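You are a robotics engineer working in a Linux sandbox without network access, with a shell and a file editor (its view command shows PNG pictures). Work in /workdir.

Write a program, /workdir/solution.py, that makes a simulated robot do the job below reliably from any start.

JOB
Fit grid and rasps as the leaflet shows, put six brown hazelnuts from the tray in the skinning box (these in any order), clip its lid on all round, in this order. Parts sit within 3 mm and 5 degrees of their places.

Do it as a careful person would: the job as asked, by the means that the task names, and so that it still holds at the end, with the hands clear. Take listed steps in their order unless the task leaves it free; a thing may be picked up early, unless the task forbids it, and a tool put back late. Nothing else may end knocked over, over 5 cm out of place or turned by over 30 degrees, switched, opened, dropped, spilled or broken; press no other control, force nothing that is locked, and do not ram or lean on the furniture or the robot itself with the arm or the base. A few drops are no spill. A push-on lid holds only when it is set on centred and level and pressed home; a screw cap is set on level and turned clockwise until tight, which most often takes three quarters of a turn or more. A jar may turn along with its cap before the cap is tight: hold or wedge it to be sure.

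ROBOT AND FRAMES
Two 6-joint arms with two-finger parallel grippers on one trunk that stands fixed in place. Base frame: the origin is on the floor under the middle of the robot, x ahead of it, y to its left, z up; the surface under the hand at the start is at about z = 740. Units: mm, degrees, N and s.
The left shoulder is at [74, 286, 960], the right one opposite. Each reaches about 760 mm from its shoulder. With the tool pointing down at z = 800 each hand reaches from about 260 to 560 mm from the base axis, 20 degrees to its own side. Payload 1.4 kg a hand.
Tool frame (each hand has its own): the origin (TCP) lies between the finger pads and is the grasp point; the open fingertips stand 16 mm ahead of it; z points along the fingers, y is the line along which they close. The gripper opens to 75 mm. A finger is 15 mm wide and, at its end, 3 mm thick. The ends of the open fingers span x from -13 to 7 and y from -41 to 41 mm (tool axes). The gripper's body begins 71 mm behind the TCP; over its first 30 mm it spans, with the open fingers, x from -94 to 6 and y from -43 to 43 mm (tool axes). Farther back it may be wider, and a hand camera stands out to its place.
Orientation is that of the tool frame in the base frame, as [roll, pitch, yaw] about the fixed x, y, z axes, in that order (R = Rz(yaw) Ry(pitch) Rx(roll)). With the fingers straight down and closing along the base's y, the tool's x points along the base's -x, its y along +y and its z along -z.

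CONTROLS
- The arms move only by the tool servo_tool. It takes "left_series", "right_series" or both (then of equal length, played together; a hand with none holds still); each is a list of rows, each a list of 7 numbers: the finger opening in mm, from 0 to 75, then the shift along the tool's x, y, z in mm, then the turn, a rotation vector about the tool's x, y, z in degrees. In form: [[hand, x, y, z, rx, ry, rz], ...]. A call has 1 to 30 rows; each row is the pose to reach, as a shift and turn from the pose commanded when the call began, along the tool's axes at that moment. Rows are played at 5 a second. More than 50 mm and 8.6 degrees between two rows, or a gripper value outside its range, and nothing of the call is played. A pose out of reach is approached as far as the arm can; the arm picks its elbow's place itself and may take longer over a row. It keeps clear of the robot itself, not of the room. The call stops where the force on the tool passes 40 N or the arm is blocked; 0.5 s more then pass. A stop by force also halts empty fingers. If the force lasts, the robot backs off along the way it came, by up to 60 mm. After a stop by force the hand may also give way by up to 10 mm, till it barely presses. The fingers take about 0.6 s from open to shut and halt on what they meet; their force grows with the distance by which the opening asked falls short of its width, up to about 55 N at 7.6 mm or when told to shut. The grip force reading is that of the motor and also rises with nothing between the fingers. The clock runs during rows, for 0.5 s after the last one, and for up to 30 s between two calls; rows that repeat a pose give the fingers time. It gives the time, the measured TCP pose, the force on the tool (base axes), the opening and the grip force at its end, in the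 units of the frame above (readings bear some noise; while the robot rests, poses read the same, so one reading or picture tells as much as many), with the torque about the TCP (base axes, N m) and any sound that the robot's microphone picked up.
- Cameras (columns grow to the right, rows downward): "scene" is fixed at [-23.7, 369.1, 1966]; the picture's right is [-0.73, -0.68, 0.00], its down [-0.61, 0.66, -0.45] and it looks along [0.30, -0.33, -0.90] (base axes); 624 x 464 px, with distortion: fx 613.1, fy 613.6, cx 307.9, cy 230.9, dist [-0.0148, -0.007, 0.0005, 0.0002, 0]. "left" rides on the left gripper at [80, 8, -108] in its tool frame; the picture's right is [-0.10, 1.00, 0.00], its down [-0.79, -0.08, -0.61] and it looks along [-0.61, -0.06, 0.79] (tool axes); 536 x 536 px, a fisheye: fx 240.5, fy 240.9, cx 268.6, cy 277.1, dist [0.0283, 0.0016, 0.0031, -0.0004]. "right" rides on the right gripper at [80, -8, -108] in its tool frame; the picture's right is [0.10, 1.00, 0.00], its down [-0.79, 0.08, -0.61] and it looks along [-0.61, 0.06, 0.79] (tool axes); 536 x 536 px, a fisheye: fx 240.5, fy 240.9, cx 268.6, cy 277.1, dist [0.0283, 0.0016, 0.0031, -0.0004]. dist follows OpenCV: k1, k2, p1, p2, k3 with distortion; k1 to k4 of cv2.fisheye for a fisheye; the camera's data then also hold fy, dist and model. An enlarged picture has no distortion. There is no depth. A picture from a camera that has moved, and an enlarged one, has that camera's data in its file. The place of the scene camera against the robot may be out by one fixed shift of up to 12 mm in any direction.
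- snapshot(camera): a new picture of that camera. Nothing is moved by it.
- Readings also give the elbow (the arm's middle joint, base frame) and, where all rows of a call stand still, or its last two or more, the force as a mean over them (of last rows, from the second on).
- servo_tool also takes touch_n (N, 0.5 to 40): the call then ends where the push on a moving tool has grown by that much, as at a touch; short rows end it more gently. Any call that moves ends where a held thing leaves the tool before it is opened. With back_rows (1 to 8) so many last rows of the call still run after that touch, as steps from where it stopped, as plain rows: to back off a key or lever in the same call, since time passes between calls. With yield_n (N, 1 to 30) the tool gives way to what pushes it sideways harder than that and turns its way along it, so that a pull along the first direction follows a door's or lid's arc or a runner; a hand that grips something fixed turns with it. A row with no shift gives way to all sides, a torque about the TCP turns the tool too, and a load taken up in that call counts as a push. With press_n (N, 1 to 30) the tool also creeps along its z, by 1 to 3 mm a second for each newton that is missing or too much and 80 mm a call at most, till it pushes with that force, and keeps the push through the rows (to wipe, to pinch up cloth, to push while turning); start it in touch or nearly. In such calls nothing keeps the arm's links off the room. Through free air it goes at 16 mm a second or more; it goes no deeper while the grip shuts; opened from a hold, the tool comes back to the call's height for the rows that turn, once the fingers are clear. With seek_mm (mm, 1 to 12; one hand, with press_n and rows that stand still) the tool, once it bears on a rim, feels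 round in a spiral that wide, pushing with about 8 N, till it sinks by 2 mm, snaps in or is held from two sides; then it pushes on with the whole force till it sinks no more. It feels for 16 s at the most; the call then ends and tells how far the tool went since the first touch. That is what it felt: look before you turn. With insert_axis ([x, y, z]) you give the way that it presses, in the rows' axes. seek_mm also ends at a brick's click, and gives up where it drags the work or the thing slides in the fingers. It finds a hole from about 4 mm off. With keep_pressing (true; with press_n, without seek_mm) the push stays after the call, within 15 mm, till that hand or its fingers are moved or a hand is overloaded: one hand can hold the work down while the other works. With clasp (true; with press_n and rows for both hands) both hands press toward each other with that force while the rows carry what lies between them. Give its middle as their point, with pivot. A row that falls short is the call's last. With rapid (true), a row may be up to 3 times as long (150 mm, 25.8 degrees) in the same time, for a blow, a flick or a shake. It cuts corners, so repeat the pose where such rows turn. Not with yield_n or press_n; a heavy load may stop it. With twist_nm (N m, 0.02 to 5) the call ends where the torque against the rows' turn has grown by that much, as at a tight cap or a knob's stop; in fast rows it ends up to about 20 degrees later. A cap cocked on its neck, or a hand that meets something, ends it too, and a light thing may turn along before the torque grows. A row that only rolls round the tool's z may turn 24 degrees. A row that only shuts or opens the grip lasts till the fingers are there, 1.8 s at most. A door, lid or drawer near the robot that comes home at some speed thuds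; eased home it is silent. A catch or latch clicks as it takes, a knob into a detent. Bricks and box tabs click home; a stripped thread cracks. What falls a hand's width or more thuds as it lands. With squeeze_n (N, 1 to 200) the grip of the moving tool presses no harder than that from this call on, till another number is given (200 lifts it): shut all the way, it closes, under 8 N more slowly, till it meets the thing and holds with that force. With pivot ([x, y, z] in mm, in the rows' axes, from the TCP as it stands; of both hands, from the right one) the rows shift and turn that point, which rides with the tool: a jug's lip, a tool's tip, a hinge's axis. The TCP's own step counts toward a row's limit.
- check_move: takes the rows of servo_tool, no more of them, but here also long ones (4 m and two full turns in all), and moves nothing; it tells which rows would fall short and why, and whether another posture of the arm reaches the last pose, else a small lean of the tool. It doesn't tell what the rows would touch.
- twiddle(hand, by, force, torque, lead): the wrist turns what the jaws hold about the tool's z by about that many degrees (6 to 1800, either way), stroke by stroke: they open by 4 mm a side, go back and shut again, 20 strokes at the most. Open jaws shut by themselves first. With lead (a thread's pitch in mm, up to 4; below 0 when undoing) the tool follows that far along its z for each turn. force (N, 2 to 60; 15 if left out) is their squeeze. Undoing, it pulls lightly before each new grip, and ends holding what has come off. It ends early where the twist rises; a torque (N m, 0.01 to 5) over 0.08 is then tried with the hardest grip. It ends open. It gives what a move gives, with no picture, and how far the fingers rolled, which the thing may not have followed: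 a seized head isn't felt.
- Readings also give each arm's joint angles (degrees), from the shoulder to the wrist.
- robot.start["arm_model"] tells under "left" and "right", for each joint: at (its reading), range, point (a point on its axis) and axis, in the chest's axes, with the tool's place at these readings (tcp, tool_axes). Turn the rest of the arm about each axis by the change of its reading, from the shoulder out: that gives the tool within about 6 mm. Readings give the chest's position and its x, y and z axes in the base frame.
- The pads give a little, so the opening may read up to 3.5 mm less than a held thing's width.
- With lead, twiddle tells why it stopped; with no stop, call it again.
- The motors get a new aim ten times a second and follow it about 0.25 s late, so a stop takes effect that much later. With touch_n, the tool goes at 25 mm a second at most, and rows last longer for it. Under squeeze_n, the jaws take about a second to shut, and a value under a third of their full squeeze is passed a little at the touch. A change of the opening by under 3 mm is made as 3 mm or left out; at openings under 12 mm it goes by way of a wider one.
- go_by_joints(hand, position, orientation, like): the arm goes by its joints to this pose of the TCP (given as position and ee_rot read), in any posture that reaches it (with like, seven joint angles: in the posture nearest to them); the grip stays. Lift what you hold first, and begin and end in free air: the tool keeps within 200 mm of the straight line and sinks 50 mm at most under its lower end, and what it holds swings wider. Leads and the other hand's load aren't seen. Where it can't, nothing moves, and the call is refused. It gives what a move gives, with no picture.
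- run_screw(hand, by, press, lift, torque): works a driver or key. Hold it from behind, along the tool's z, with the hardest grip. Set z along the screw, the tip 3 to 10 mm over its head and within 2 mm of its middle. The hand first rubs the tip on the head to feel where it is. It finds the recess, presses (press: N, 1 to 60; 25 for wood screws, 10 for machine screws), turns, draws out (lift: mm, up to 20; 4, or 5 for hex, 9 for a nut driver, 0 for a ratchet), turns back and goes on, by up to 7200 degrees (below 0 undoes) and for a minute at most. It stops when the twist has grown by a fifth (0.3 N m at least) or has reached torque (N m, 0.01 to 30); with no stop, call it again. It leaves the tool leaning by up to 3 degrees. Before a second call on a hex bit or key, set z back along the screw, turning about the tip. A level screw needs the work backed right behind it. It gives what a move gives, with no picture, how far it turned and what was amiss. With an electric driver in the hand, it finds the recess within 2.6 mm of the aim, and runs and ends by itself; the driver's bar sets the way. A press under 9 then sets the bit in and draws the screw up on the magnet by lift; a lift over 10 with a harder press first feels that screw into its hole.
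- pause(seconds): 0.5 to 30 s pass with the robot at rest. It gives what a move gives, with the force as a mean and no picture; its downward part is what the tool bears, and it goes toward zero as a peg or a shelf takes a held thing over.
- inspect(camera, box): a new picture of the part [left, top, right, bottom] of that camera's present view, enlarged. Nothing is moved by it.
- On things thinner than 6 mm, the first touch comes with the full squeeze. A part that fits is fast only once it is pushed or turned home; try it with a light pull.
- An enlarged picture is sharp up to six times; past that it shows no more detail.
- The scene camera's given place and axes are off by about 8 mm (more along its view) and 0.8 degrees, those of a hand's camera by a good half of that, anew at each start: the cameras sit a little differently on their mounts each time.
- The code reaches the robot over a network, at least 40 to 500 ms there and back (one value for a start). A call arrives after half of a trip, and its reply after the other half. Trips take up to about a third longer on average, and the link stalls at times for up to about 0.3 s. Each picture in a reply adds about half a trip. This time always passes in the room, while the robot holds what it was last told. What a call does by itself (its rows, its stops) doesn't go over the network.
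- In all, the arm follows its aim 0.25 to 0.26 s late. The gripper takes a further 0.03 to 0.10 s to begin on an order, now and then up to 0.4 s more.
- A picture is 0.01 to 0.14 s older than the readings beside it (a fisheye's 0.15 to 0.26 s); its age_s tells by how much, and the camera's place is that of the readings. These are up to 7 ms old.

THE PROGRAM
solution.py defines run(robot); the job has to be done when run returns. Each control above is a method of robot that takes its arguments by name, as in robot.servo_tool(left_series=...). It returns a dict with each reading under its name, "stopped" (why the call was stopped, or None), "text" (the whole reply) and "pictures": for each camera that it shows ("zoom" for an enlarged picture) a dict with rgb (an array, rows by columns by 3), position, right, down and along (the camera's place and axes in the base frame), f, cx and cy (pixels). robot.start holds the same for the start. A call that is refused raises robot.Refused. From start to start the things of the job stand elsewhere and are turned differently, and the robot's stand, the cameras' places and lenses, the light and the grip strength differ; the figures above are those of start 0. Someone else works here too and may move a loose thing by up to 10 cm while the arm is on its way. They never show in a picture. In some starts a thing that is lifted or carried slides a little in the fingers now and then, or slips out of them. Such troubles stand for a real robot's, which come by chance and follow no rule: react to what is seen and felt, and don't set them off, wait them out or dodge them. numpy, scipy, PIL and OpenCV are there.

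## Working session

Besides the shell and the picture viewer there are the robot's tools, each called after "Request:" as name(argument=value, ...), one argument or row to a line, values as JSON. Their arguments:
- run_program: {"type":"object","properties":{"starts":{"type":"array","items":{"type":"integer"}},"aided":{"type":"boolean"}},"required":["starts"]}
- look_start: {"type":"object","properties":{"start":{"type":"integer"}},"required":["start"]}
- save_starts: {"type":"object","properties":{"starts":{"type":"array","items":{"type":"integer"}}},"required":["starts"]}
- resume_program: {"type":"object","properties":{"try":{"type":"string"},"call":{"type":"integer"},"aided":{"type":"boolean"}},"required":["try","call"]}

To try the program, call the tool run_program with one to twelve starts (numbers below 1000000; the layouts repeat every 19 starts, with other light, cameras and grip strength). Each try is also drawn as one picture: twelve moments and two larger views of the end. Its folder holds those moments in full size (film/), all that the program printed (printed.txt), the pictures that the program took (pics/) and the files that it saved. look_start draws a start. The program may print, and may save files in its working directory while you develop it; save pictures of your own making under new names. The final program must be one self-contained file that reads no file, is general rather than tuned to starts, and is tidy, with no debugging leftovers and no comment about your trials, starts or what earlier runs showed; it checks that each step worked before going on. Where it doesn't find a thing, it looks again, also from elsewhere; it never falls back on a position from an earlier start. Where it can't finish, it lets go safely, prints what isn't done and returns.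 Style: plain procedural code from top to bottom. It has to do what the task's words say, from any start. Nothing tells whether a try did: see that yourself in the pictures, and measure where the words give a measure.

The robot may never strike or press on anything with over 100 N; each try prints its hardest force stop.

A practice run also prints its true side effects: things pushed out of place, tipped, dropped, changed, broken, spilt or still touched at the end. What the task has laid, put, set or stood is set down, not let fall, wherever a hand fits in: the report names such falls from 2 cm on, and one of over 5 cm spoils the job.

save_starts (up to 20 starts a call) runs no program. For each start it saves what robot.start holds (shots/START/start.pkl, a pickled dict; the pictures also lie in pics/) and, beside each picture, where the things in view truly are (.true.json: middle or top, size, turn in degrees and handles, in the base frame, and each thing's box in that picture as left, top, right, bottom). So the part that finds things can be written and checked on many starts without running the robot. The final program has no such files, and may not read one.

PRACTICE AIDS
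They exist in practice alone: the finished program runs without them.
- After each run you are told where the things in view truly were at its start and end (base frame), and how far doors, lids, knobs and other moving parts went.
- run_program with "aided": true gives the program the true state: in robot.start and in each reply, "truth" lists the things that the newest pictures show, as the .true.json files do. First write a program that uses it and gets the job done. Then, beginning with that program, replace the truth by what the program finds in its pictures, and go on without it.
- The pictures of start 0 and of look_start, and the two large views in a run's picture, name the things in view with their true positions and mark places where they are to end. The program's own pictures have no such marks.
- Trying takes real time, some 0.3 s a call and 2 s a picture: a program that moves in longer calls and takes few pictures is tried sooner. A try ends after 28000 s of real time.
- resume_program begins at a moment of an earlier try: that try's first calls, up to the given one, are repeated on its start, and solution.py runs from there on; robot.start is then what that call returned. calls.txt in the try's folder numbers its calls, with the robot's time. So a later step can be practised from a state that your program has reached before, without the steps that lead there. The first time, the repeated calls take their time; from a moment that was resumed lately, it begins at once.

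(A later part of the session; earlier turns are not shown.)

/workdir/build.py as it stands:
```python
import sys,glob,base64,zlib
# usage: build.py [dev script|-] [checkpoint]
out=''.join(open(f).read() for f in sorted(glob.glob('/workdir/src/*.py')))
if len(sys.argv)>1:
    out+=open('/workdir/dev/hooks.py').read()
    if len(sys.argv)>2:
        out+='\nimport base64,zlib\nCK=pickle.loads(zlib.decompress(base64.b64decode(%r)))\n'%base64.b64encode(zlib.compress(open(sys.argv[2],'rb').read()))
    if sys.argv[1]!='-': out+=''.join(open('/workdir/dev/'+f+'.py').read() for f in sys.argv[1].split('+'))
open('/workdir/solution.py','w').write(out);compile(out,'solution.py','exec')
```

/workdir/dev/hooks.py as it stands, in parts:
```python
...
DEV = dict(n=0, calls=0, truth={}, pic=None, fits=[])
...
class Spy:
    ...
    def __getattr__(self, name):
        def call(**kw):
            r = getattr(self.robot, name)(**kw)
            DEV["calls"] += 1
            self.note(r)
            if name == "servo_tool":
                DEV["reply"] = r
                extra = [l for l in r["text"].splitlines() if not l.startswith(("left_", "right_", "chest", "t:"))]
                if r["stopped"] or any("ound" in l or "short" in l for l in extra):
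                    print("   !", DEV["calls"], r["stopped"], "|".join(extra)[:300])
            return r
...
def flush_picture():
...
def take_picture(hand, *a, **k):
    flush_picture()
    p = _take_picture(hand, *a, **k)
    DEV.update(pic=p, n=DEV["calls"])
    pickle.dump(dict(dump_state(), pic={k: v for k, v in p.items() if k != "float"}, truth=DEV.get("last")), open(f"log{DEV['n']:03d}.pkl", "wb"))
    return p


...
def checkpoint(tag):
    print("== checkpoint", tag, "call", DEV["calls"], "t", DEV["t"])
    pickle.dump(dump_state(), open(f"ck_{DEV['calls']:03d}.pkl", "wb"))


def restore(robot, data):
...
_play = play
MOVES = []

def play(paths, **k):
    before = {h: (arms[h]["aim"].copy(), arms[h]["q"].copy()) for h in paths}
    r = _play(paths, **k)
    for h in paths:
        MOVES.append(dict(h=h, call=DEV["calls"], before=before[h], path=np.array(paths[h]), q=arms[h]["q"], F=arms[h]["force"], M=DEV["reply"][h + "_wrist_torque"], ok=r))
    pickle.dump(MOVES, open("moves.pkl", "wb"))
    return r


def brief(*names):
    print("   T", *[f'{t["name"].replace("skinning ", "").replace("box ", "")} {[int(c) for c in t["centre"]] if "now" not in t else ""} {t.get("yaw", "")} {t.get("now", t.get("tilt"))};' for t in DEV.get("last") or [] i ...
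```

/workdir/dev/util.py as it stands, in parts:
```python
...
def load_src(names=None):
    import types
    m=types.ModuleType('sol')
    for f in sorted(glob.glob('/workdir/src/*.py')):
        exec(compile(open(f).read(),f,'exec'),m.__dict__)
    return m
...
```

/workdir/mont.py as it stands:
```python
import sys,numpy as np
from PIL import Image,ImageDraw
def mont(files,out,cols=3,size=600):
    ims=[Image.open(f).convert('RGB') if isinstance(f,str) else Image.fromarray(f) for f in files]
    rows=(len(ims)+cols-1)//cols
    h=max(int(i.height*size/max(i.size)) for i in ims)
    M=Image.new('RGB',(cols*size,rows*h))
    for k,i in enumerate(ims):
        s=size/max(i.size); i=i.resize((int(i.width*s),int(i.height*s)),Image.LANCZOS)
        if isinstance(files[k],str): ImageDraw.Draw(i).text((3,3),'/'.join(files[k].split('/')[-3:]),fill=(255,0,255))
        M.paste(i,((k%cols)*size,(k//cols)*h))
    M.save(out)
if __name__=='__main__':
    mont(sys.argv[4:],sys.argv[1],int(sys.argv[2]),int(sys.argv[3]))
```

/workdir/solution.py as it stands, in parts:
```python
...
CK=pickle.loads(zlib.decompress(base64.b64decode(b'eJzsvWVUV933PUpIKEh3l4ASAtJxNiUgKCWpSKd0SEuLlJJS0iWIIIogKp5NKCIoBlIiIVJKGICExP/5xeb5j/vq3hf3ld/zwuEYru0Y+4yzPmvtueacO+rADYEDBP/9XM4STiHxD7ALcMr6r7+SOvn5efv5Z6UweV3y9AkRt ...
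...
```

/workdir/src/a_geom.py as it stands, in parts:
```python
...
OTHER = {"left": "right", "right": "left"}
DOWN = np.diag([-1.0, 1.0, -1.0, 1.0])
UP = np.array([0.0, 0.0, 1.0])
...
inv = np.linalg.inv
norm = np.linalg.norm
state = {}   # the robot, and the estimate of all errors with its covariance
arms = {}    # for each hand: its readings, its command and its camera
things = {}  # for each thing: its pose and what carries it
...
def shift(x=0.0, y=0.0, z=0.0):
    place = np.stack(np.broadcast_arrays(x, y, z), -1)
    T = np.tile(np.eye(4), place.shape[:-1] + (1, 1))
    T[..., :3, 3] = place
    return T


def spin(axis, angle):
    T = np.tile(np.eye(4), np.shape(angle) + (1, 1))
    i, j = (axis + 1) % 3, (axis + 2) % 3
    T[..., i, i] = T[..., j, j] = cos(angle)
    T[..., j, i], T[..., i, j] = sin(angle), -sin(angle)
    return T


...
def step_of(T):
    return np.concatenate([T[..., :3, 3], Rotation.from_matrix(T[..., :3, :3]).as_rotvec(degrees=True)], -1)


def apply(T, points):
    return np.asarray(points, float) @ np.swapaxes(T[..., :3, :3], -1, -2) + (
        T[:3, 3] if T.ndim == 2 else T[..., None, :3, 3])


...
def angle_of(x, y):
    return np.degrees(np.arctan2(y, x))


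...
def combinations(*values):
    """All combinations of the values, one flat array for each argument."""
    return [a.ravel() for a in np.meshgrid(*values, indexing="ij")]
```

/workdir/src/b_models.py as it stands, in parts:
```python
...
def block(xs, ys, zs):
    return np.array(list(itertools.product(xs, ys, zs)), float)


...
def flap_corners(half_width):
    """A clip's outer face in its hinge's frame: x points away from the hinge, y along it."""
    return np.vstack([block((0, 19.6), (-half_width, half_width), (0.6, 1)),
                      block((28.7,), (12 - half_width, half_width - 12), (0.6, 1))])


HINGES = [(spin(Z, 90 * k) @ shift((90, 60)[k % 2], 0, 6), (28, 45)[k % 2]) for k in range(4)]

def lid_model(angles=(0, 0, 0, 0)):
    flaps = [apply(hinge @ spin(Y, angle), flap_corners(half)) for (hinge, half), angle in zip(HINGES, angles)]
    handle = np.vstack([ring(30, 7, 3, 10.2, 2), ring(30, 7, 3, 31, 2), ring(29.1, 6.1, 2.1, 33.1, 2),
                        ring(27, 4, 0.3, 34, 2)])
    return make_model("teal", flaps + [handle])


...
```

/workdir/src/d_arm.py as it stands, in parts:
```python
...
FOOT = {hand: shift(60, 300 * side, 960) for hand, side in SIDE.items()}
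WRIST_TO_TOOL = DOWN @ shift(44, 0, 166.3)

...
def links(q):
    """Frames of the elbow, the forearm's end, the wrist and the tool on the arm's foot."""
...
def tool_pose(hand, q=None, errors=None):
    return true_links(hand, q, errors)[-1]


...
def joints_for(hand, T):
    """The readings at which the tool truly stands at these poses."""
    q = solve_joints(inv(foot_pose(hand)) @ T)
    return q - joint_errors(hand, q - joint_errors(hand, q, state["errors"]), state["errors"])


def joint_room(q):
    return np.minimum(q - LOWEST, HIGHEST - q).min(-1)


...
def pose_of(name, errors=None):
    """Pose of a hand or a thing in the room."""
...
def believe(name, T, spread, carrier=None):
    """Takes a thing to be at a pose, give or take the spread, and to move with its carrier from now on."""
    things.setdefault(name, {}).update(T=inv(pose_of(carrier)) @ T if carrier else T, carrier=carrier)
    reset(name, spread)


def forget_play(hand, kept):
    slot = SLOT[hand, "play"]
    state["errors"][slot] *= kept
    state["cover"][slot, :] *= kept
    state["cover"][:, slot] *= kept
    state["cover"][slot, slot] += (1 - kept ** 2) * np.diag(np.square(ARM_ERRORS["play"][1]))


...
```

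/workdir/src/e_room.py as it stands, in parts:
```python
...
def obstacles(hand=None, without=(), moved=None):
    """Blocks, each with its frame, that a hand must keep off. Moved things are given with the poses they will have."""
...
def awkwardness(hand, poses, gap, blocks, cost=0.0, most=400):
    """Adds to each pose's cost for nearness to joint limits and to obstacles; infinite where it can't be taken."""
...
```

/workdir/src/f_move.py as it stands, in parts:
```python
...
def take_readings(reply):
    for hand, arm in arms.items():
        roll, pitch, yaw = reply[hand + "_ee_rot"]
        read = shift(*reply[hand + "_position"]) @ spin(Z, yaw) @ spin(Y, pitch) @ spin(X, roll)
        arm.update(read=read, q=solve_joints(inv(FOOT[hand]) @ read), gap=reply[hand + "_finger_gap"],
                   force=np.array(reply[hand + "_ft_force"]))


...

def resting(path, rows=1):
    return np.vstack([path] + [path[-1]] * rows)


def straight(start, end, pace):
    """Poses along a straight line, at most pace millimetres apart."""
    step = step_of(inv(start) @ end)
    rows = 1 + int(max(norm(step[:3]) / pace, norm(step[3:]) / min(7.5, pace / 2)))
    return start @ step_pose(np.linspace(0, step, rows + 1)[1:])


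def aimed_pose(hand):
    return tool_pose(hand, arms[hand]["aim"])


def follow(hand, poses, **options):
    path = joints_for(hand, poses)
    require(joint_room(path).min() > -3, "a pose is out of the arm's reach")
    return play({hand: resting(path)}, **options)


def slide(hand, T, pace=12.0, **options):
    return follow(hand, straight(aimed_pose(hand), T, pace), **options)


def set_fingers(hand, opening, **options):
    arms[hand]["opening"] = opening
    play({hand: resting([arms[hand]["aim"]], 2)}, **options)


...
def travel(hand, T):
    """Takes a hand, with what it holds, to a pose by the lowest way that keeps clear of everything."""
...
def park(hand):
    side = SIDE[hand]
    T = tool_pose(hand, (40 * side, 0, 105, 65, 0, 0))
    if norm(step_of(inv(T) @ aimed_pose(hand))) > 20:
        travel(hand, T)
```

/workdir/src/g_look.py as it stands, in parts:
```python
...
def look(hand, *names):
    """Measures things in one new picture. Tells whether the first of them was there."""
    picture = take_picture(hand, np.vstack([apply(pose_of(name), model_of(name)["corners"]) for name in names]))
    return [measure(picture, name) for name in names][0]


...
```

```bash
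cd /workdir; cd runs/009_start0; ls | tr '\n' ' '; head -12 printed.txt; python3 ../../mont.py ../../v/a.png 4 400 $(ls o*.jpg | sed -n '2p;4p;9p;14p'); cd ../..; cat > dev/k2.py <<'EOF'
from util import *
s=load_src();np.set_printoptions(precision=2,suppress=True,linewidth=190)
for run in sys.argv[1:]:
  for m in pickle.load(open(f'../runs/{run}/moves.pkl','rb')):
    q=m['q'];T=s.links(q+0.01*np.eye(7,6,-1))[-1];st=s.step_of(s.inv(T[0])@T[1:])*100;R=T[0,:3,:3]
    tau=np.degrees(st[:,:3])@R.T@m['F']/1000+st[:,3:]@R.T@m['M']
    print(m['h'][0],m['call'],'lag',m['path'][-1]-q,'tau',-tau,'step',m['path'][-1]-m['before'][0])
EOF
cd dev; python3 k2.py 009_start0 | sort -s -k1,1
```

```text
calls.txt ck_120.pkl film film.png log094.pkl log096.pkl log098.pkl log100.pkl log102.pkl log104.pkl log106.pkl log108.pkl log110.pkl log112.pkl log114.pkl log116.pkl log118.pkl log120.pkl moves.pkl o094.jpg o096.jpg o098.jpg o100.jpg o102.jpg o104.jpg o106.jpg o108.jpg o110.jpg o112.jpg o114.jpg o116.jpg o118.jpg o120.jpg pics printed.txt solution.py [ -0.6  33.8 105.1  40.1 -34.6  92.6]
   94 l lid: ok 1.00/77 s3 [-0.8 -0.4  2.7 -0.3  0.3  0.1]
[  13.    32.3  107.4   27.9   34.4 -104.1]
   96 r lid: ok 1.00/79 s4 [ 2.8  1.2  1.1 -0.1  0.1 -0. ]
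-10 0 left tip [21.  -1.   6.1] F [0.1 0.5 1.9]
-10 0 right tip [21.8  1.5  6.9] F [ 0.3 -0.6  1.7]
   T box [438, 41, 775] -90.0 0; lid [438, 41, 823] 91.0 0; right clip   6.7; left clip   4.4;
20 1 left tip [20.4  0.4 -6.6] F [ 0.4 -0.4  1.1]
20 1 right tip [20.6 -0.2 -6.6] F [-1.6 -1.2  0.6]
   T box [438, 41, 775] -90.0 0; lid [438, 41, 823] 90.0 0; left clip   31.7; right clip   31.4; front clip   0.1;
45 2 left tip [ 15.4   1.3 -13.8] F [-0.1  0.9  1.9]
45 2 right tip [18.3  2.3 -7.5] F [ 0.7 -2.4  7.1]
l 93 lag [ 0.12 -0.26 -0.   -0.24 -0.32  0.18] tau [ 0.   -0.07 -0.12 -0.06 -0.06  0.01] step [ 37.18 -14.5   55.91 -38.34 -30.85 142.94]
l 97 lag [-0.03  0.35 -0.14  0.21 -0.17 -0.01] tau [-0.16  0.67  0.39  0.    0.13  0.01] step [-0.13  3.19  1.52 -4.98 -0.31  0.15]
l 99 lag [-0.07  0.42 -0.19  0.33  0.31  0.  ] tau [ 0.09  0.46  0.37  0.09  0.23 -0.02] step [-0.16  1.79  0.58 -2.02  0.58  0.07]
l 101 lag [-0.29  0.73 -0.28  0.16 -0.02 -0.24] tau [-0.3   0.63  0.29 -0.04  0.14  0.  ] step [-0.98  1.2   0.46 -1.98 -0.32  0.85]
l 103 lag [-0.85  0.72  0.24 -0.18 -0.34 -0.16] tau [-0.91  1.05  0.15 -0.26  0.15  0.03] step [-1.13  0.69  0.32 -0.79 -0.62  0.5 ]
l 105 lag [-0.79  0.28  0.06 -0.25 -0.98  0.26] tau [-0.87 -0.08  0.02  0.03 -0.29  0.  ] step [-1.11  0.4   0.18 -0.54 -1.29  0.4 ]
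l 107 lag [-1.76 -0.15 -0.16 -0.41 -3.25  0.17] tau [-2.36  0.19 -0.06 -0.07 -0.64  0.02] step [-1.27  0.14  0.05 -0.61 -2.23  0.49]
l 109 lag [-2.59  0.12 -0.1  -0.64 -4.2   0.11] tau [-3.66  0.12 -0.19 -0.21 -0.92 -0.05] step [-1.01  0.32  0.15 -0.36 -1.07  0.32]
l 111 lag [-3.45  0.48 -0.08 -0.81 -5.27  0.07] tau [-5.05 -0.04  0.58  0.35 -1.44 -0.16] step [-1.02  0.29  0.13 -0.34 -1.07  0.33]
l 113 lag [-3.93  0.51  0.09 -0.95 -6.72 -0.05] tau [-5.28  0.75  0.27 -0.06 -1.23 -0.05] step [-1.03  0.27  0.12 -0.32 -1.07  0.34]
l 115 lag [-4.76  0.56  0.09 -0.59 -8.07 -0.12] tau [-6.57  0.74  0.14 -0.08 -1.5  -0.  ] step [-1.17  0.32  0.13 -0.21 -1.44  0.2 ]
l 117 lag [-0.46 -0.53 -0.33 -0.63 -2.11  0.01] tau [-1.18  0.01  0.68  0.43 -0.45 -0.12] step [ 4.74 -1.52 -0.56  0.22  6.91 -0.  ]
l 119 lag [-0.22 -0.32 -0.25  0.25 -0.5   0.1 ] tau [ 0.09 -0.2  -0.15  0.03 -0.14  0.03] step [ 7.76 -9.84 -6.23 20.23  1.8  -7.96]
r 95 lag [ 0.1   0.19  0.12 -0.49  0.26 -0.39] tau [-0.59  0.05 -0.64 -0.4  -0.21 -0.15] step [  52.98   32.3     2.41  -37.12   34.44 -104.15]
r 97 lag [ 0.21  0.21  0.4  -0.61  0.16 -0.49] tau [ 0.3   0.65  0.43  0.07 -0.13  0.05] step [ 0.49  3.15  1.61 -5.1  -0.02 -0.56]
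r 99 lag [ 0.01  0.31  0.36 -0.45  0.03 -0.34] tau [ 0.07 -0.03 -0.52 -0.31  0.01 -0.09] step [ 0.14  1.84  0.55 -2.   -0.54 -0.07]
r 101 lag [ 0.65  1.56  0.26 -1.08  0.34  0.27] tau [1.29 2.62 1.51 0.18 0.34 0.19] step [ 0.95  1.38  0.12 -1.87  0.23 -0.8 ]
r 103 lag [ 1.35  2.18  0.49 -1.8   1.46  0.12] tau [ 1.32  2.75  0.48 -0.48  0.22  0.05] step [ 1.09  0.77  0.04 -0.76  0.55 -0.47]
r 105 lag [ 1.77  2.68  0.45 -1.9   2.71  0.23] tau [ 2.23  3.64  1.02 -0.38  0.6   0.12] step [ 1.08  0.43 -0.1  -0.58  1.2  -0.37]
r 107 lag [ 2.49  2.78  0.37 -2.25  4.52  0.26] tau [ 3.65  3.45  1.08 -0.28  0.88  0.16] step [ 1.24  0.16 -0.3  -0.69  2.07 -0.46]
r 109 lag [ 3.15  2.93  0.65 -2.93  5.38  0.02] tau [ 4.58  3.95  0.73 -0.56  0.93  0.01] step [ 0.99  0.34 -0.09 -0.39  0.99 -0.3 ]
r 111 lag [ 3.99  3.12  0.68 -3.36  6.25 -0.26] tau [ 5.16  3.94  0.46 -0.74  1.09 -0.02] step [ 0.99  0.32 -0.11 -0.37  0.98 -0.31]
r 113 lag [ 4.69  3.43  0.48 -3.25  7.69  0.09] tau [ 6.4   4.51  0.75 -0.73  1.44  0.08] step [ 1.    0.29 -0.12 -0.34  0.98 -0.31]
r 115 lag [ 5.52  3.48  0.92 -4.11  9.64  0.18] tau [ 7.43  4.86  0.72 -0.83  1.61  0.05] step [ 1.14  0.31 -0.1  -0.29  1.34 -0.19]
r 117 lag [ 1.37  2.56  0.75 -2.91  3.47  0.15] tau [ 1.56  3.33  0.3  -0.77  0.41  0.07] step [-4.67 -1.27  0.22  0.84 -6.55  0.  ]
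r 119 lag [ 0.16 -0.2  -0.48  0.49  0.1  -0.04] tau [-0.07 -0.19 -0.04  0.02  0.06  0.04] step [ -7.5  -11.68  -3.31  19.2   -0.82   7.49]
```

View /workdir/v/a.png

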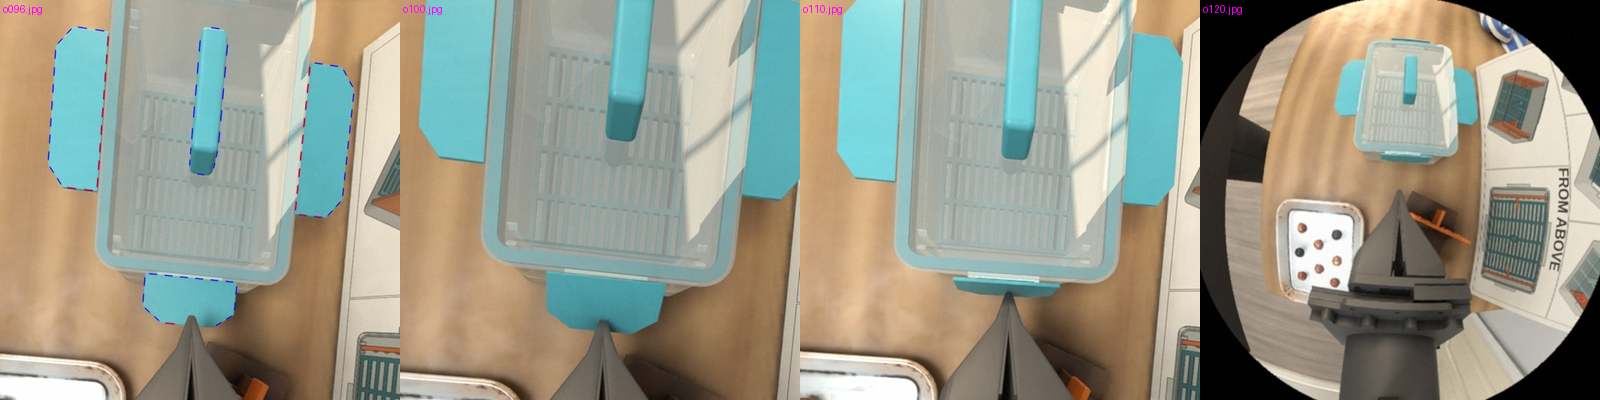

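```bash
cd /workdir; python3 - <<'EOF'
p='/workdir/src/b_models.py';s=open(p).read()
s=s.replace("block((0, 19.6), (-half","block((-2.5, 17.1), (-half").replace("block((28.7,)","block((26.2,)").replace("shift((90, 60)[k % 2]","shift((92.5, 62.5)[k % 2]")
open(p,'w').write(s)
p='/workdir/src/d_arm.py';s=open(p).read()
s=s.replace("WRIST_TO_TOOL = ","STIFFNESS = np.array([80.0, 80.0, 80.0, 10.0, 10.0, 10.0])  # N m per radian\nWRIST_TO_TOOL = ",1)
s=s.replace('''def joint_room(q):''','''def pushing(hand, T, force):
    """The command with which the soft arm stands at pose T while its fingertips push with the force."""
    q = joints_for(hand, T)
    tips = apply(tool_pose(hand, q + 0.01 * np.eye(7, 6, -1)), [(0, 0, 14)])[:, 0]
    torque = np.degrees(tips[1:] - tips[0]) @ force / 10
    return q + np.degrees(torque / STIFFNESS)


def joint_room(q):''')
open(p,'w').write(s)
EOF
cat > dev/x2.py <<'EOF'


def run(robot):
    restore(robot, CK)
    park("right")
    h = "left"
    things["lid"]["model"] = lid_model((90, 0, 90, 0))
    believe("lid", pose_of("lid"), (3, 3, 3, 2, 2, 2), "box")
    yaw, tilt = combinations((0, 180), (0,))
    G = shift(z=24) @ spin(Z, yaw) @ spin(Y, -tilt) @ DOWN @ shift(z=-7)
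    G = G[awkwardness(h, pose_of("lid") @ G, 34, obstacles(h, ["lid"])).argmin()]
    arms[h]["opening"] = 36
    travel(h, shift(z=50) @ pose_of("lid") @ G)
    look(h, "lid")
    slide(h, pose_of("lid") @ G)
    set_fingers(h, 0)
    T = tool_pose(h)
    for f in (8, 16, 24, 32, 0):
        play({h: resting(np.linspace(arms[h]["aim"], pushing(h, T, -f * UP), 5)[1:])})
        take_picture(h)
        print(f, (tool_pose(h) - T)[:3, 3], arms[h]["force"])
        brief("box")
    print(DEV["reply"]["text"][:200], "...", [k for k in DEV["reply"] if not k.startswith(("left", "right"))])
    slide(h, shift(z=15) @ T, 4)
    take_picture(h)
    brief("box")
    slide(h, T, 4)
    slide(h, shift(-90, 30) @ T @ spin(Z, 50 * np.sign(arms[h]["q"][5])), 8)
    take_picture(h)
    brief("box")
    set_fingers(h, 36)
    slide(h, shift(z=70) @ aimed_pose(h))
    take_picture(h)
    flush_picture()
EOF
python3 build.py x2 runs/009_start0/ck_120.pkl
```

```text
(no output)
```

Request:
resume_program(
  try="009_start0",
  call=120,
  aided=true,
)

```text
start 0: the program ran to its end; ended at 188 s after 27 calls; force stops 0; side effects: none; picture: runs/010_start0/film.png
truly, at the start (base frame, mm): skinning box middle [437.0, 41.0, 775.0], turned -90.0 degrees; grid middle [281.0, 40.0, 764.0], turned -85.0 degrees; rasp plate middle [491.0, -122.0, 776.0], turned -110.0 degrees; rasp plate middle [471.0, -179.0, 776.0], turned -110.0 degrees; brown hazelnut middle [352.0, -242.0, 749.0], turned 151.0 degrees; skinning box inside top [437.0, 41.0, 755.0], turned -90.0 degrees; brown hazelnut middle [295.0, -240.0, 749.0], turned 16.0 degrees; brown hazelnut middle [356.0, -205.0, 749.0], turned -100.0 degrees; brown hazelnut middle [325.0, -222.0, 749.0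], turned 127.0 degrees; brown hazelnut middle [326.0, -182.0, 749.0], turned -63.0 degrees; brown hazelnut middle [295.0, -158.0, 749.0], turned 124.0 degrees; skinning box lid middle [464.0, 268.0, 757.0], turned -174.0 degrees; burnt hazelnut middle [290.0, -200.0, 749.0], turned 179.0 degrees; tray middle [322.0, -203.0, 748.0], turned -90.0 degrees; burnt hazelnut middle [354.0, -163.0, 749.0], turned -116.0 degrees; skinning box right clip middle [361.0, 257.0, 746.0], turned to 0.0 degrees (shut 0.0, open 90.0)
truly, at the end (base frame, mm): skinning box middle [356.0, 70.0, 775.0], turned -40.0 degrees; grid middle [356.0, 70.0, 768.0], turned -40.0 degrees; rasp plate middle [493.0, -120.0, 776.0], turned -110.0 degrees; rasp plate middle [473.0, -181.0, 777.0], turned -110.0 degrees; brown hazelnut middle [352.0, -242.0, 749.0], turned 151.0 degrees; brown hazelnut middle [295.0, -240.0, 749.0], turned 16.0 degrees; brown hazelnut middle [356.0, -205.0, 749.0], turned -100.0 degrees; brown hazelnut middle [325.0, -222.0, 749.0], turned 127.0 degrees; brown hazelnut middle [326.0, -182.0, 749.0], turned -63.0 degrees; brown hazelnut middle [295.0, -158.0, 749.0], turned 124.0 degrees; skinning box lid middle [356.0, 71.0, 825.0], turned 141.0 degrees; skinning box back clip middle [310.0, 13.0, 814.0], turned to 0.2 degrees (shut 0.0, open 90.0); skinning box front clip middle [403.0, 128.0, 814.0], turned to 0.2 degrees (shut 0.0, open 90.0); skinning box right clip middle [285.0, 128.0, 801.0], turned to 90.0 degrees (shut 0.0, open 90.0); skinning box left clip middle [429.0, 13.0, 807.0], turned to 90.0 degrees (shut 0.0, open 90.0); burnt hazelnut middle [354.0, -163.0, 749.0], turned -116.0 degrees
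truly, parts that move: skinning box right clip turns from 0 (shut) to 90 (open) degrees: 0 at the start, 0 to 90 on the way, 90 at the end; skinning box back clip turns from 0 (shut) to 90 (open) degrees: 0.1 at the start, 0.1 to 0.2 on the way, 0.2 at the end; skinning box front clip turns from 0 (shut) to 90 (open) degrees: 0.1 at the start, 0.1 to 0.2 on the way, 0.2 at the end; skinning box left clip turns from 0 (shut) to 90 (open) degrees: 0.1 at the start, 0.1 to 90 on the way, 90 at the end
   127 l lid: ok 0.85/80 s3 [-0.8 -3.   2.6 -0.4  2.1  1.7]
8 [-0.9 -0.9 -2.2] [ 1.5 -1.3  7.8]
   T box [438, 40, 775] -88.0 0; lid [438, 41, 825] 92.0 2; front clip   0.2; back clip   0.2; right clip   90.0; left clip   90.0;
16 [-1.5 -1.2 -4.1] [-0.1  0.  14.8]
   T box [438, 40, 775] -88.0 0; lid [438, 41, 825] 92.0 2; back clip   0.2; front clip   0.2; right clip   90.0; left clip   90.0;
24 [-2.2 -1.7 -5.3] [ 0.  -0.4 22.2]
   T box [438, 40, 775] -88.0 0; lid [438, 41, 825] 92.0 2; back clip   0.2; front clip   0.2; right clip   90.0; left clip   90.0;
32 [-3.4 -0.  -9.3] [-0.1 -0.1 29.5]
   T box [438, 40, 775] -88.0 0; lid [438, 41, 825] 92.0 2; back clip   0.2; front clip   0.2; right clip   90.0; left clip   90.0;
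0 [-0.7 -0.  -0.5] [-3.5  3.4  0.7]
   T box [438, 41, 775] -88.0 0; lid [438, 41, 825] 92.0 2; back clip   0.2; front clip   0.2; right clip   90.0; left clip   90.0;
t: 175.7
left_position: [435.9, 39.2, 836.5]
left_ee_rot: [178.9, 2.2, 93.4]
left_ft_force: [-3.5, 3.4, 0.7]
left_wrist_torque: [-0.07, 0.02, -0.03]
left_finger_gap: 13.2
left_grip_force: 54.4
left_jo ... ['stopped', 'text', 't', 'chest position', 'chest axes', 'truth', 'pictures']
   T box [438, 39, 779] -89.0 3; lid [439, 38, 834] 92.0 2; back clip   0.2; front clip   0.2; right clip   90.0; left clip   90.0;
   T box [356, 70, 775] -40.0 0; lid [356, 71, 826] 141.0 2; back clip   0.2; front clip   0.2; right clip   90.0; left clip   90.0;
```

```bash
cd /workdir; python3 - <<'EOF'
p='/workdir/src/f_move.py';s=open(p).read()
a=s.index("def play(");b=s.index("def resting(")
s=s[:a]+'''def play(hand, path, openings=None, **options):
    """Plays rows of joint angles and rests at the last. Tells whether they were played to their end."""
    arm = arms[hand]
    openings = np.broadcast_to(arm["opening"] if openings is None else openings, len(path))
    rows = np.c_[openings, path][[*range(len(path)), -1]]
    for part in np.array_split(rows, 1 + len(rows) // 22):
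        steps = step_of(inv(links(arm["aim"])[-1]) @ links(part[:, 1:])[-1])
        reply = state["robot"].servo_tool(**{hand + "_series": np.c_[part[:, 0], steps].tolist()}, **options)
        take_readings(reply)
        forget_play(hand, 0.85 * np.exp(-abs(part[-1, 1:] - arm["aim"]).max() / 20))
        arm.update(aim=arm["q"] if reply["stopped"] else part[-1, 1:], opening=part[-1, 0])
        if reply["stopped"]:
            return False
    return True


'''+s[s.index("def straight("):]
s=s.replace("play({hand: resting(path)}","play(hand, path")
s=s.replace('''    arms[hand]["opening"] = opening
    play({hand: resting([arms[hand]["aim"]], 2)}, **options)''','''    play(hand, [arms[hand]["aim"]] * 2, opening, **options)''')
open(p,'w').write(s)
p='/workdir/dev/hooks.py';s=open(p).read()
a=s.index("def play(paths");b=s.index("def brief(")
s=s[:a]+'''def play(h, path, *a, **k):
    before = (arms[h]["aim"].copy(), arms[h]["q"].copy())
    r = _play(h, path, *a, **k)
    MOVES.append(dict(h=h, call=DEV["calls"], before=before, path=np.array(path), q=arms[h]["q"], F=arms[h]["force"], M=DEV["reply"][h + "_wrist_torque"], ok=r, gap=arms[h]["gap"]))
    pickle.dump(MOVES, open("moves.pkl", "wb"))
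    return r


'''+s[b:]
s=s.replace('''if r["stopped"] or any("ound" in l or "short" in l for l in extra):''','''if r["stopped"] or extra:''')
open(p,'w').write(s)
EOF
cat > dev/x2.py <<'EOF'


def fold_poses(angle, side, tilt, inset=40, reach=17, squeeze=0):
    inner = np.array([-inset, 0, 4.])
    d = apply(spin(Y, angle), [(reach, 0, 1.2)])[..., 0, :] - inner
    gap = norm(d, axis=-1)
    T = shift(*inner) @ spin(Y, -angle_of(d[..., 0], d[..., 2])) @ shift(gap / 2) @ spin(Z, 90 * side) @ spin(Y, -tilt) @ DOWN @ shift(-4, 0, -16)
    return T, gap - squeeze


def run(robot):
    restore(robot, CK)
    angles = [0, 0, 0, 0]
    for h, key in (("left", lambda H: H[1, 3]), ("right", lambda H: -H[1, 3]), ("left", lambda H: -H[0, 3])):
        k = max(range(4), key=lambda k: key(pose_of("lid") @ HINGES[k][0]))
        hinge = lambda: pose_of("lid") @ HINGES[k][0]
        park(OTHER[h])
        side, tilt = combinations((1, -1), np.arange(0, 41, 10))
        c = 0
        for a in (0, 90):
            c = awkwardness(h, hinge() @ fold_poses(a, side, tilt)[0], 55, obstacles(h, ["lid"]), c)
        side, tilt = side[c.argmin()], tilt[c.argmin()]
        print("flap", k, h, side, tilt, c)
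        T, arms[h]["opening"] = fold_poses(0, side, tilt)
        travel(h, shift(z=30) @ hinge() @ T)
        look(h, "lid")
        slide(h, hinge() @ T, 6)
        for a, f, sq in [(0, 8, 0), (20, 18, 0), (40, 18, 0), (55, 18, 0), (70, 18, 0), (80, 18, 0), (90, 18, 0), (90, 18, 3), (90, 18, 6), (90, 18, 10), (90, 0, -6)]:
            T, gap = fold_poses(a, side, tilt, squeeze=sq)
            play(h, np.linspace(arms[h]["aim"], pushing(h, hinge() @ T, -f * UP), 5)[1:], np.linspace(arms[h]["opening"], gap, 5)[1:])
            g = arms[h]["gap"]
            print(a, f, sq, "gap", round(gap, 1), g, DEV["reply"][h + "_grip_force"], "tips", *apply(inv(hinge()) @ tool_pose(h), [(4, g / 2, 16), (4, -g / 2, 16)]), "F", arms[h]["force"], end=" ")
            take_picture(h, apply(hinge(), block((-60, 40), (-50, 50), (-30, 20))))
            print([(t.get("now"), t["centre"][2]) for t in DEV["last"] if "now" in t and norm(t["centre"] - hinge()[:3, 3]) < 30])
        slide(h, shift(z=60) @ aimed_pose(h))
        angles[k] = 90
        things["lid"]["model"] = lid_model(angles)
        look(h, "lid")
        brief("box")
    checkpoint("three")
    flush_picture()
EOF
python3 build.py x2 runs/006_start0/ck_088.pkl
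```

```text
(no output)
```

Request:
resume_program(
  try="006_start0",
  call=88,
  aided=true,
)

```text
start 0: the program ran to its end; ended at 264 s after 89 calls; force stops 0; side effects: none; picture: runs/011_start0/film.png
truly, at the start (base frame, mm): skinning box middle [437.0, 41.0, 775.0], turned -90.0 degrees; grid middle [281.0, 40.0, 764.0], turned -85.0 degrees; rasp plate middle [491.0, -122.0, 776.0], turned -110.0 degrees; rasp plate middle [471.0, -179.0, 776.0], turned -110.0 degrees; brown hazelnut middle [352.0, -242.0, 749.0], turned 151.0 degrees; skinning box inside top [437.0, 41.0, 755.0], turned -90.0 degrees; brown hazelnut middle [295.0, -240.0, 749.0], turned 16.0 degrees; brown hazelnut middle [356.0, -205.0, 749.0], turned -100.0 degrees; brown hazelnut middle [325.0, -222.0, 749.0], turned 127.0 degrees; brown hazelnut middle [326.0, -182.0, 749.0], turned -63.0 degrees; brown hazelnut middle [295.0, -158.0, 749.0], turned 124.0 degrees; skinning box lid middle [464.0, 268.0, 757.0], turned -174.0 degrees; burnt hazelnut middle [290.0, -200.0, 749.0], turned 179.0 degrees; tray middle [322.0, -203.0, 748.0], turned -90.0 degrees; burnt hazelnut middle [354.0, -163.0, 749.0], turned -116.0 degrees; skinning box right clip middle [361.0, 257.0, 746.0], turned to 0.0 degrees (shut 0.0, open 90.0)
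truly, at the end (base frame, mm): skinning box middle [439.0, 42.0, 775.0], turned -90.0 degrees; grid middle [439.0, 41.0, 768.0], turned -90.0 degrees; rasp plate middle [491.0, -122.0, 776.0], turned -110.0 degrees; rasp plate middle [471.0, -179.0, 776.0], turned -110.0 degrees; brown hazelnut middle [352.0, -242.0, 749.0], turned 151.0 degrees; skinning box inside top [439.0, 42.0, 755.0], turned -90.0 degrees; brown hazelnut middle [295.0, -240.0, 749.0], turned 16.0 degrees; brown hazelnut middle [356.0, -205.0, 749.0], turned -100.0 degrees; brown hazelnut middle [325.0, -222.0, 749.0], turned 127.0 degrees; brown hazelnut middle [326.0, -182.0, 749.0], turned -63.0 degrees; brown hazelnut middle [295.0, -158.0, 749.0], turned 124.0 degrees; skinning box lid middle [439.0, 41.0, 823.0], turned 91.0 degrees; skinning box back clip middle [376.0, 40.0, 801.0], turned to 90.0 degrees (shut 0.0, open 90.0); skinning box left clip middle [440.0, -52.0, 801.0], turned to 87.7 degrees (shut 0.0, open 90.0); skinning box right clip middle [437.0, 134.0, 801.0], turned to 90.0 degrees (shut 0.0, open 90.0); skinning box front clip middle [512.0, 42.0, 812.0], turned to 0.5 degrees (shut 0.0, open 90.0)
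truly, parts that move: skinning box right clip turns from 0 (shut) to 90 (open) degrees: 0 at the start, 0 to 90 on the way, 90 at the end; skinning box back clip turns from 0 (shut) to 90 (open) degrees: 0.1 at the start, 0.1 to 90 on the way, 90 at the end; skinning box front clip turns from 0 (shut) to 90 (open) degrees: 0.1 at the start, 0.1 to 0.5 on the way, 0.5 at the end; skinning box left clip turns from 0 (shut) to 90 (open) degrees: 0.1 at the start, 0.1 to 87.7 on the way, 87.7 at the end
ow a turn about the tool's z of: [70.0, -170.0]
   152 l lid: ok 0.83/67 s3 [-0.8  0.2  0.2  0.   0.3  0.1]
   ! 153 None left joints allow a turn about the tool's z of: [70.0, -170.0]
   ! 154 None left joints allow a turn about the tool's z of: [70.0, -170.0]
0 8 0 gap 57.1 57.0 0.2 tips [-39.1  -0.9   2.7] [17.8 -0.9 -0. ] F [-1.3  1.2  7.2] [(6.6, 811.0)]
   ! 156 None left joints allow a turn about the tool's z of: [70.0, -170.0]
20 18 0 gap 57.1 57.1 0.8 tips [-37.5  -2.    0.6] [19.1 -2.2 -7.6] F [-1.   0.5 15.7] [(26.4, 807.0)]
   ! 158 None left joints allow a turn about the tool's z of: [70.0, -170.0]
40 18 0 gap 55.6 57.2 0.8 tips [-36.8  -2.3   0.6] [ 18.7  -2.9 -13.3] F [-0.2 -0.6 15.9] [(42.7, 804.0)]
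   ! 160 None left joints allow a turn about the tool's z of: [70.0, -170.0]
55 18 0 gap 53.6 54.7 2.9 tips [-36.7  -2.5   0.1] [ 15.3  -3.  -16.9] F [ 0.8 -0.9 15.7] [(56.0, 803.0)]
   ! 162 None left joints allow a turn about the tool's z of: [70.0, -170.0]
70 18 0 gap 50.9 52.5 4.4 tips [-36.   -2.3  -0.2] [ 12.7  -2.9 -19.8] F [ 0.4  0.  17.1] [(67.4, 802.0)]
   ! 164 None left joints allow a turn about the tool's z of: [70.0, -170.0]
80 18 0 gap 48.7 50.2 4.0 tips [-36.1  -2.5  -0.6] [  9.8  -3.1 -21.1] F [ 0.8 -0.2 16.4] [(76.5, 801.0)]
   ! 166 None left joints allow a turn about the tool's z of: [70.0, -170.0]
90 18 0 gap 46.2 48.2 5.7 tips [-36.3  -2.5  -0.7] [  7.   -3.  -21.9] F [-0.1 -0.6 15.8] [(83.4, 801.0)]
   ! 168 None left joints allow a turn about the tool's z of: [70.0, -170.0]
90 18 3 gap 43.2 46.0 16.3 tips [-36.2  -2.6  -0.8] [  5.1  -3.1 -21.1] F [-0.6 -0.3 16.2] [(87.4, 801.0)]
   ! 170 None left joints allow a turn about the tool's z of: [70.0, -170.0]
90 18 6 gap 40.2 44.5 19.8 tips [-35.4  -2.7  -0.8] [  4.5  -3.3 -20.5] F [-1.2 -1.  16. ] [(88.2, 801.0)]
   ! 172 None left joints allow a turn about the tool's z of: [70.0, -170.0]
90 18 10 gap 36.2 40.4 16.2 tips [-31.9  -2.9  -0.7] [  4.4  -3.4 -18.6] F [-0.6  1.4 17.5] [(87.7, 801.0)]
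   ! 174 None left joints allow a turn about the tool's z of: [70.0, -170.0]
90 0 -6 gap 52.2 53.5 0.1 tips [-42.9  -2.1   6.8] [  4.7  -2.  -17.6] F [-0.1 -0.1 -0.2] [(90.0, 801.0)]
   ! 176 None left joints allow a turn about the tool's z of: [70.0, -170.0]
   177 l lid: ok 0.68/63 s8 [ 1.3 -2.2 -0.1 -0.2 -0.1  0.3]
   T box [439, 42, 775] -90.0 0; lid [439, 41, 823] 91.0 0; back clip   90.0; left clip   87.7; right clip   90.0; front clip   0.5;
== checkpoint three call 177 t 263.7
```

```bash
cd /workdir; sed -i 's/not l.startswith(("left_", "right_", "chest", "t:"))/not l.startswith(("left_", "right_", "chest", "t:", "left joints allow", "right joints allow"))/' dev/hooks.py; cd runs/011_start0; grep -v "joints allow.*]$" printed.txt | head -31|cut -c1-130; python3 ../../mont.py ../../v/a.png 4 400 $(ls o*.jpg | sed -n '2p;6p;9p;13p;22p;26p;35p;39p')
```

```text
flap 0 left -1 20 [inf inf inf inf inf 2.8 2.4 2.3 2.4 2.7]
   93 l lid: ok 0.98/89 s3 [ 1.3 -0.4  0.8  0.   0.2  0.1]
0 8 0 gap 57.1 57.4 0.4 tips [16.1  2.1 -0.1] [-41.2   1.9   3. ] F [-0.4  0.5  7.1] [(7.3, 809.0)]
20 18 0 gap 57.1 57.5 0.7 tips [16.1  5.  -9.1] [-40.6   4.5   0.4] F [ 2.7  0.  15.5] [(30.3, 805.0)]
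40 18 0 gap 55.6 54.9 1.7 tips [ 12.7   5.2 -14.1] [-40.4   4.8   0. ] F [-0.1  0.4 15.7] [(50.6, 802.0)]
55 18 0 gap 53.6 55.0 2.8 tips [ 12.5   5.1 -17.8] [-39.6   4.5  -0.1] F [ 0.6 -0.3 16.5] [(59.0, 801.0)]
70 18 0 gap 50.9 50.4 3.2 tips [  6.7   5.2 -19.7] [-39.7   4.6  -0.2] F [ 0.7  0.9 16. ] [(90.0, 800.0)]
80 18 0 gap 48.7 48.1 3.6 tips [  4.1   5.2 -20.8] [-39.5   4.6  -0.5] F [ 1.2 -0.4 15.9] [(90.0, 800.0)]
90 18 0 gap 46.2 47.2 12.0 tips [  2.6   5.6 -21.7] [-39.5   4.8  -0.4] F [ 0.9 -1.7 16.1] [(90.0, 800.0)]
90 18 3 gap 43.2 46.5 15.9 tips [  2.5   5.6 -21.6] [-38.9   4.9  -0.4] F [ 1.7 -0.9 15.6] [(90.0, 800.0)]
90 18 6 gap 40.2 44.3 15.9 tips [  2.    5.8 -20.5] [-37.4   4.9  -0.5] F [-1.   0.5 16.4] [(90.0, 800.0)]
90 18 10 gap 36.2 39.9 15.9 tips [  1.4   6.  -18.9] [-34.1   5.3  -0.7] F [ 0.4  1.1 16. ] [(90.0, 800.0)]
   ! 115 None left joints allow a turn about the tool's z of: [150.0, -90.0]|heard: snap
90 0 -6 gap 52.2 53.0 0.1 tips [  5.3   2.8 -18.9] [-41.9   2.4   5.3] F [-3.2  0.9 -0.2] [(90.0, 800.0)]
   118 l lid: ok 0.82/80 s9 [-2.7  1.5  1.3  0.3  0.7 -0.1]
   T box [438, 41, 775] -90.0 0; lid [438, 40, 823] 91.0 1; right clip   90.0; back clip   0.2; front clip   0.2; left clip   0.2;
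flap 2 right 1 20 [2.9 2.4 2.3 2.4 2.6 inf inf inf inf inf]
   122 r lid: ok 0.85/78 s3 [-1.7  0.   0.4 -0.1  0.4  0.2]
0 8 0 gap 57.1 56.6 0.0 tips [-40.2  -1.3   3.1] [16.4 -1.4  0.3] F [2.1 1.3 8.3] [(8.8, 812.0)]
20 18 0 gap 57.1 56.8 0.9 tips [-38.8  -4.2  -0.2] [17.3 -4.6 -9.1] F [-1.5  0.3 15.7] [(30.8, 808.0)]
40 18 0 gap 55.6 57.0 1.3 tips [-38.7  -4.8  -0.3] [ 16.4  -5.3 -14.8] F [ 0.7 -1.6 15.9] [(46.0, 806.0)]
55 18 0 gap 53.6 54.4 2.4 tips [-38.   -4.3  -0.7] [ 13.7  -4.7 -17.6] F [-0.6 -0.3 15.5] [(57.7, 804.0)]
70 18 0 gap 50.9 52.1 4.1 tips [-38.   -4.5  -1. ] [ 10.3  -4.9 -20.4] F [ 0.9  1.3 17.1] [(69.7, 803.0)]
80 18 0 gap 48.7 49.9 4.2 tips [-38.2  -4.5  -1.1] [  7.3  -5.  -21.6] F [ 0.7 -0.9 16. ] [(78.3, 803.0)]
90 18 0 gap 46.2 48.6 9.5 tips [-36.7  -4.2  -1.1] [  7.2  -4.7 -21.9] F [-0.6  0.1 17.3] [(79.6, 803.0)]
90 18 3 gap 43.2 45.1 13.2 tips [-34.6  -4.6  -1.5] [  6.   -5.2 -21.1] F [-0.2 -0.7 16.8] [(79.7, 803.0)]
90 18 6 gap 40.2 44.0 15.6 tips [-33.9  -4.9  -1.5] [  5.8  -5.4 -20.6] F [-0.6 -0.5 16.9] [(79.8, 803.0)]
90 18 10 gap 36.2 40.5 16.1 tips [-31.7  -4.6  -1.4] [  4.7  -5.2 -19.1] F [-0.4 -2.5 17.1] [(79.7, 803.0)]
90 0 -6 gap 52.2 53.5 0.2 tips [-41.5  -1.6   7. ] [  6.3  -1.9 -17.1] F [-0.6 -0.7  1.6] [(77.8, 803.0)]
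   147 r lid: ok 0.80/78 s6 [ 2.2  1.5  0.5 -0.   0.   0.3]
   T box [438, 41, 775] -90.0 0; lid [438, 41, 823] 91.0 1; left clip   77.8; back clip   0.3; front clip   0.3;
```

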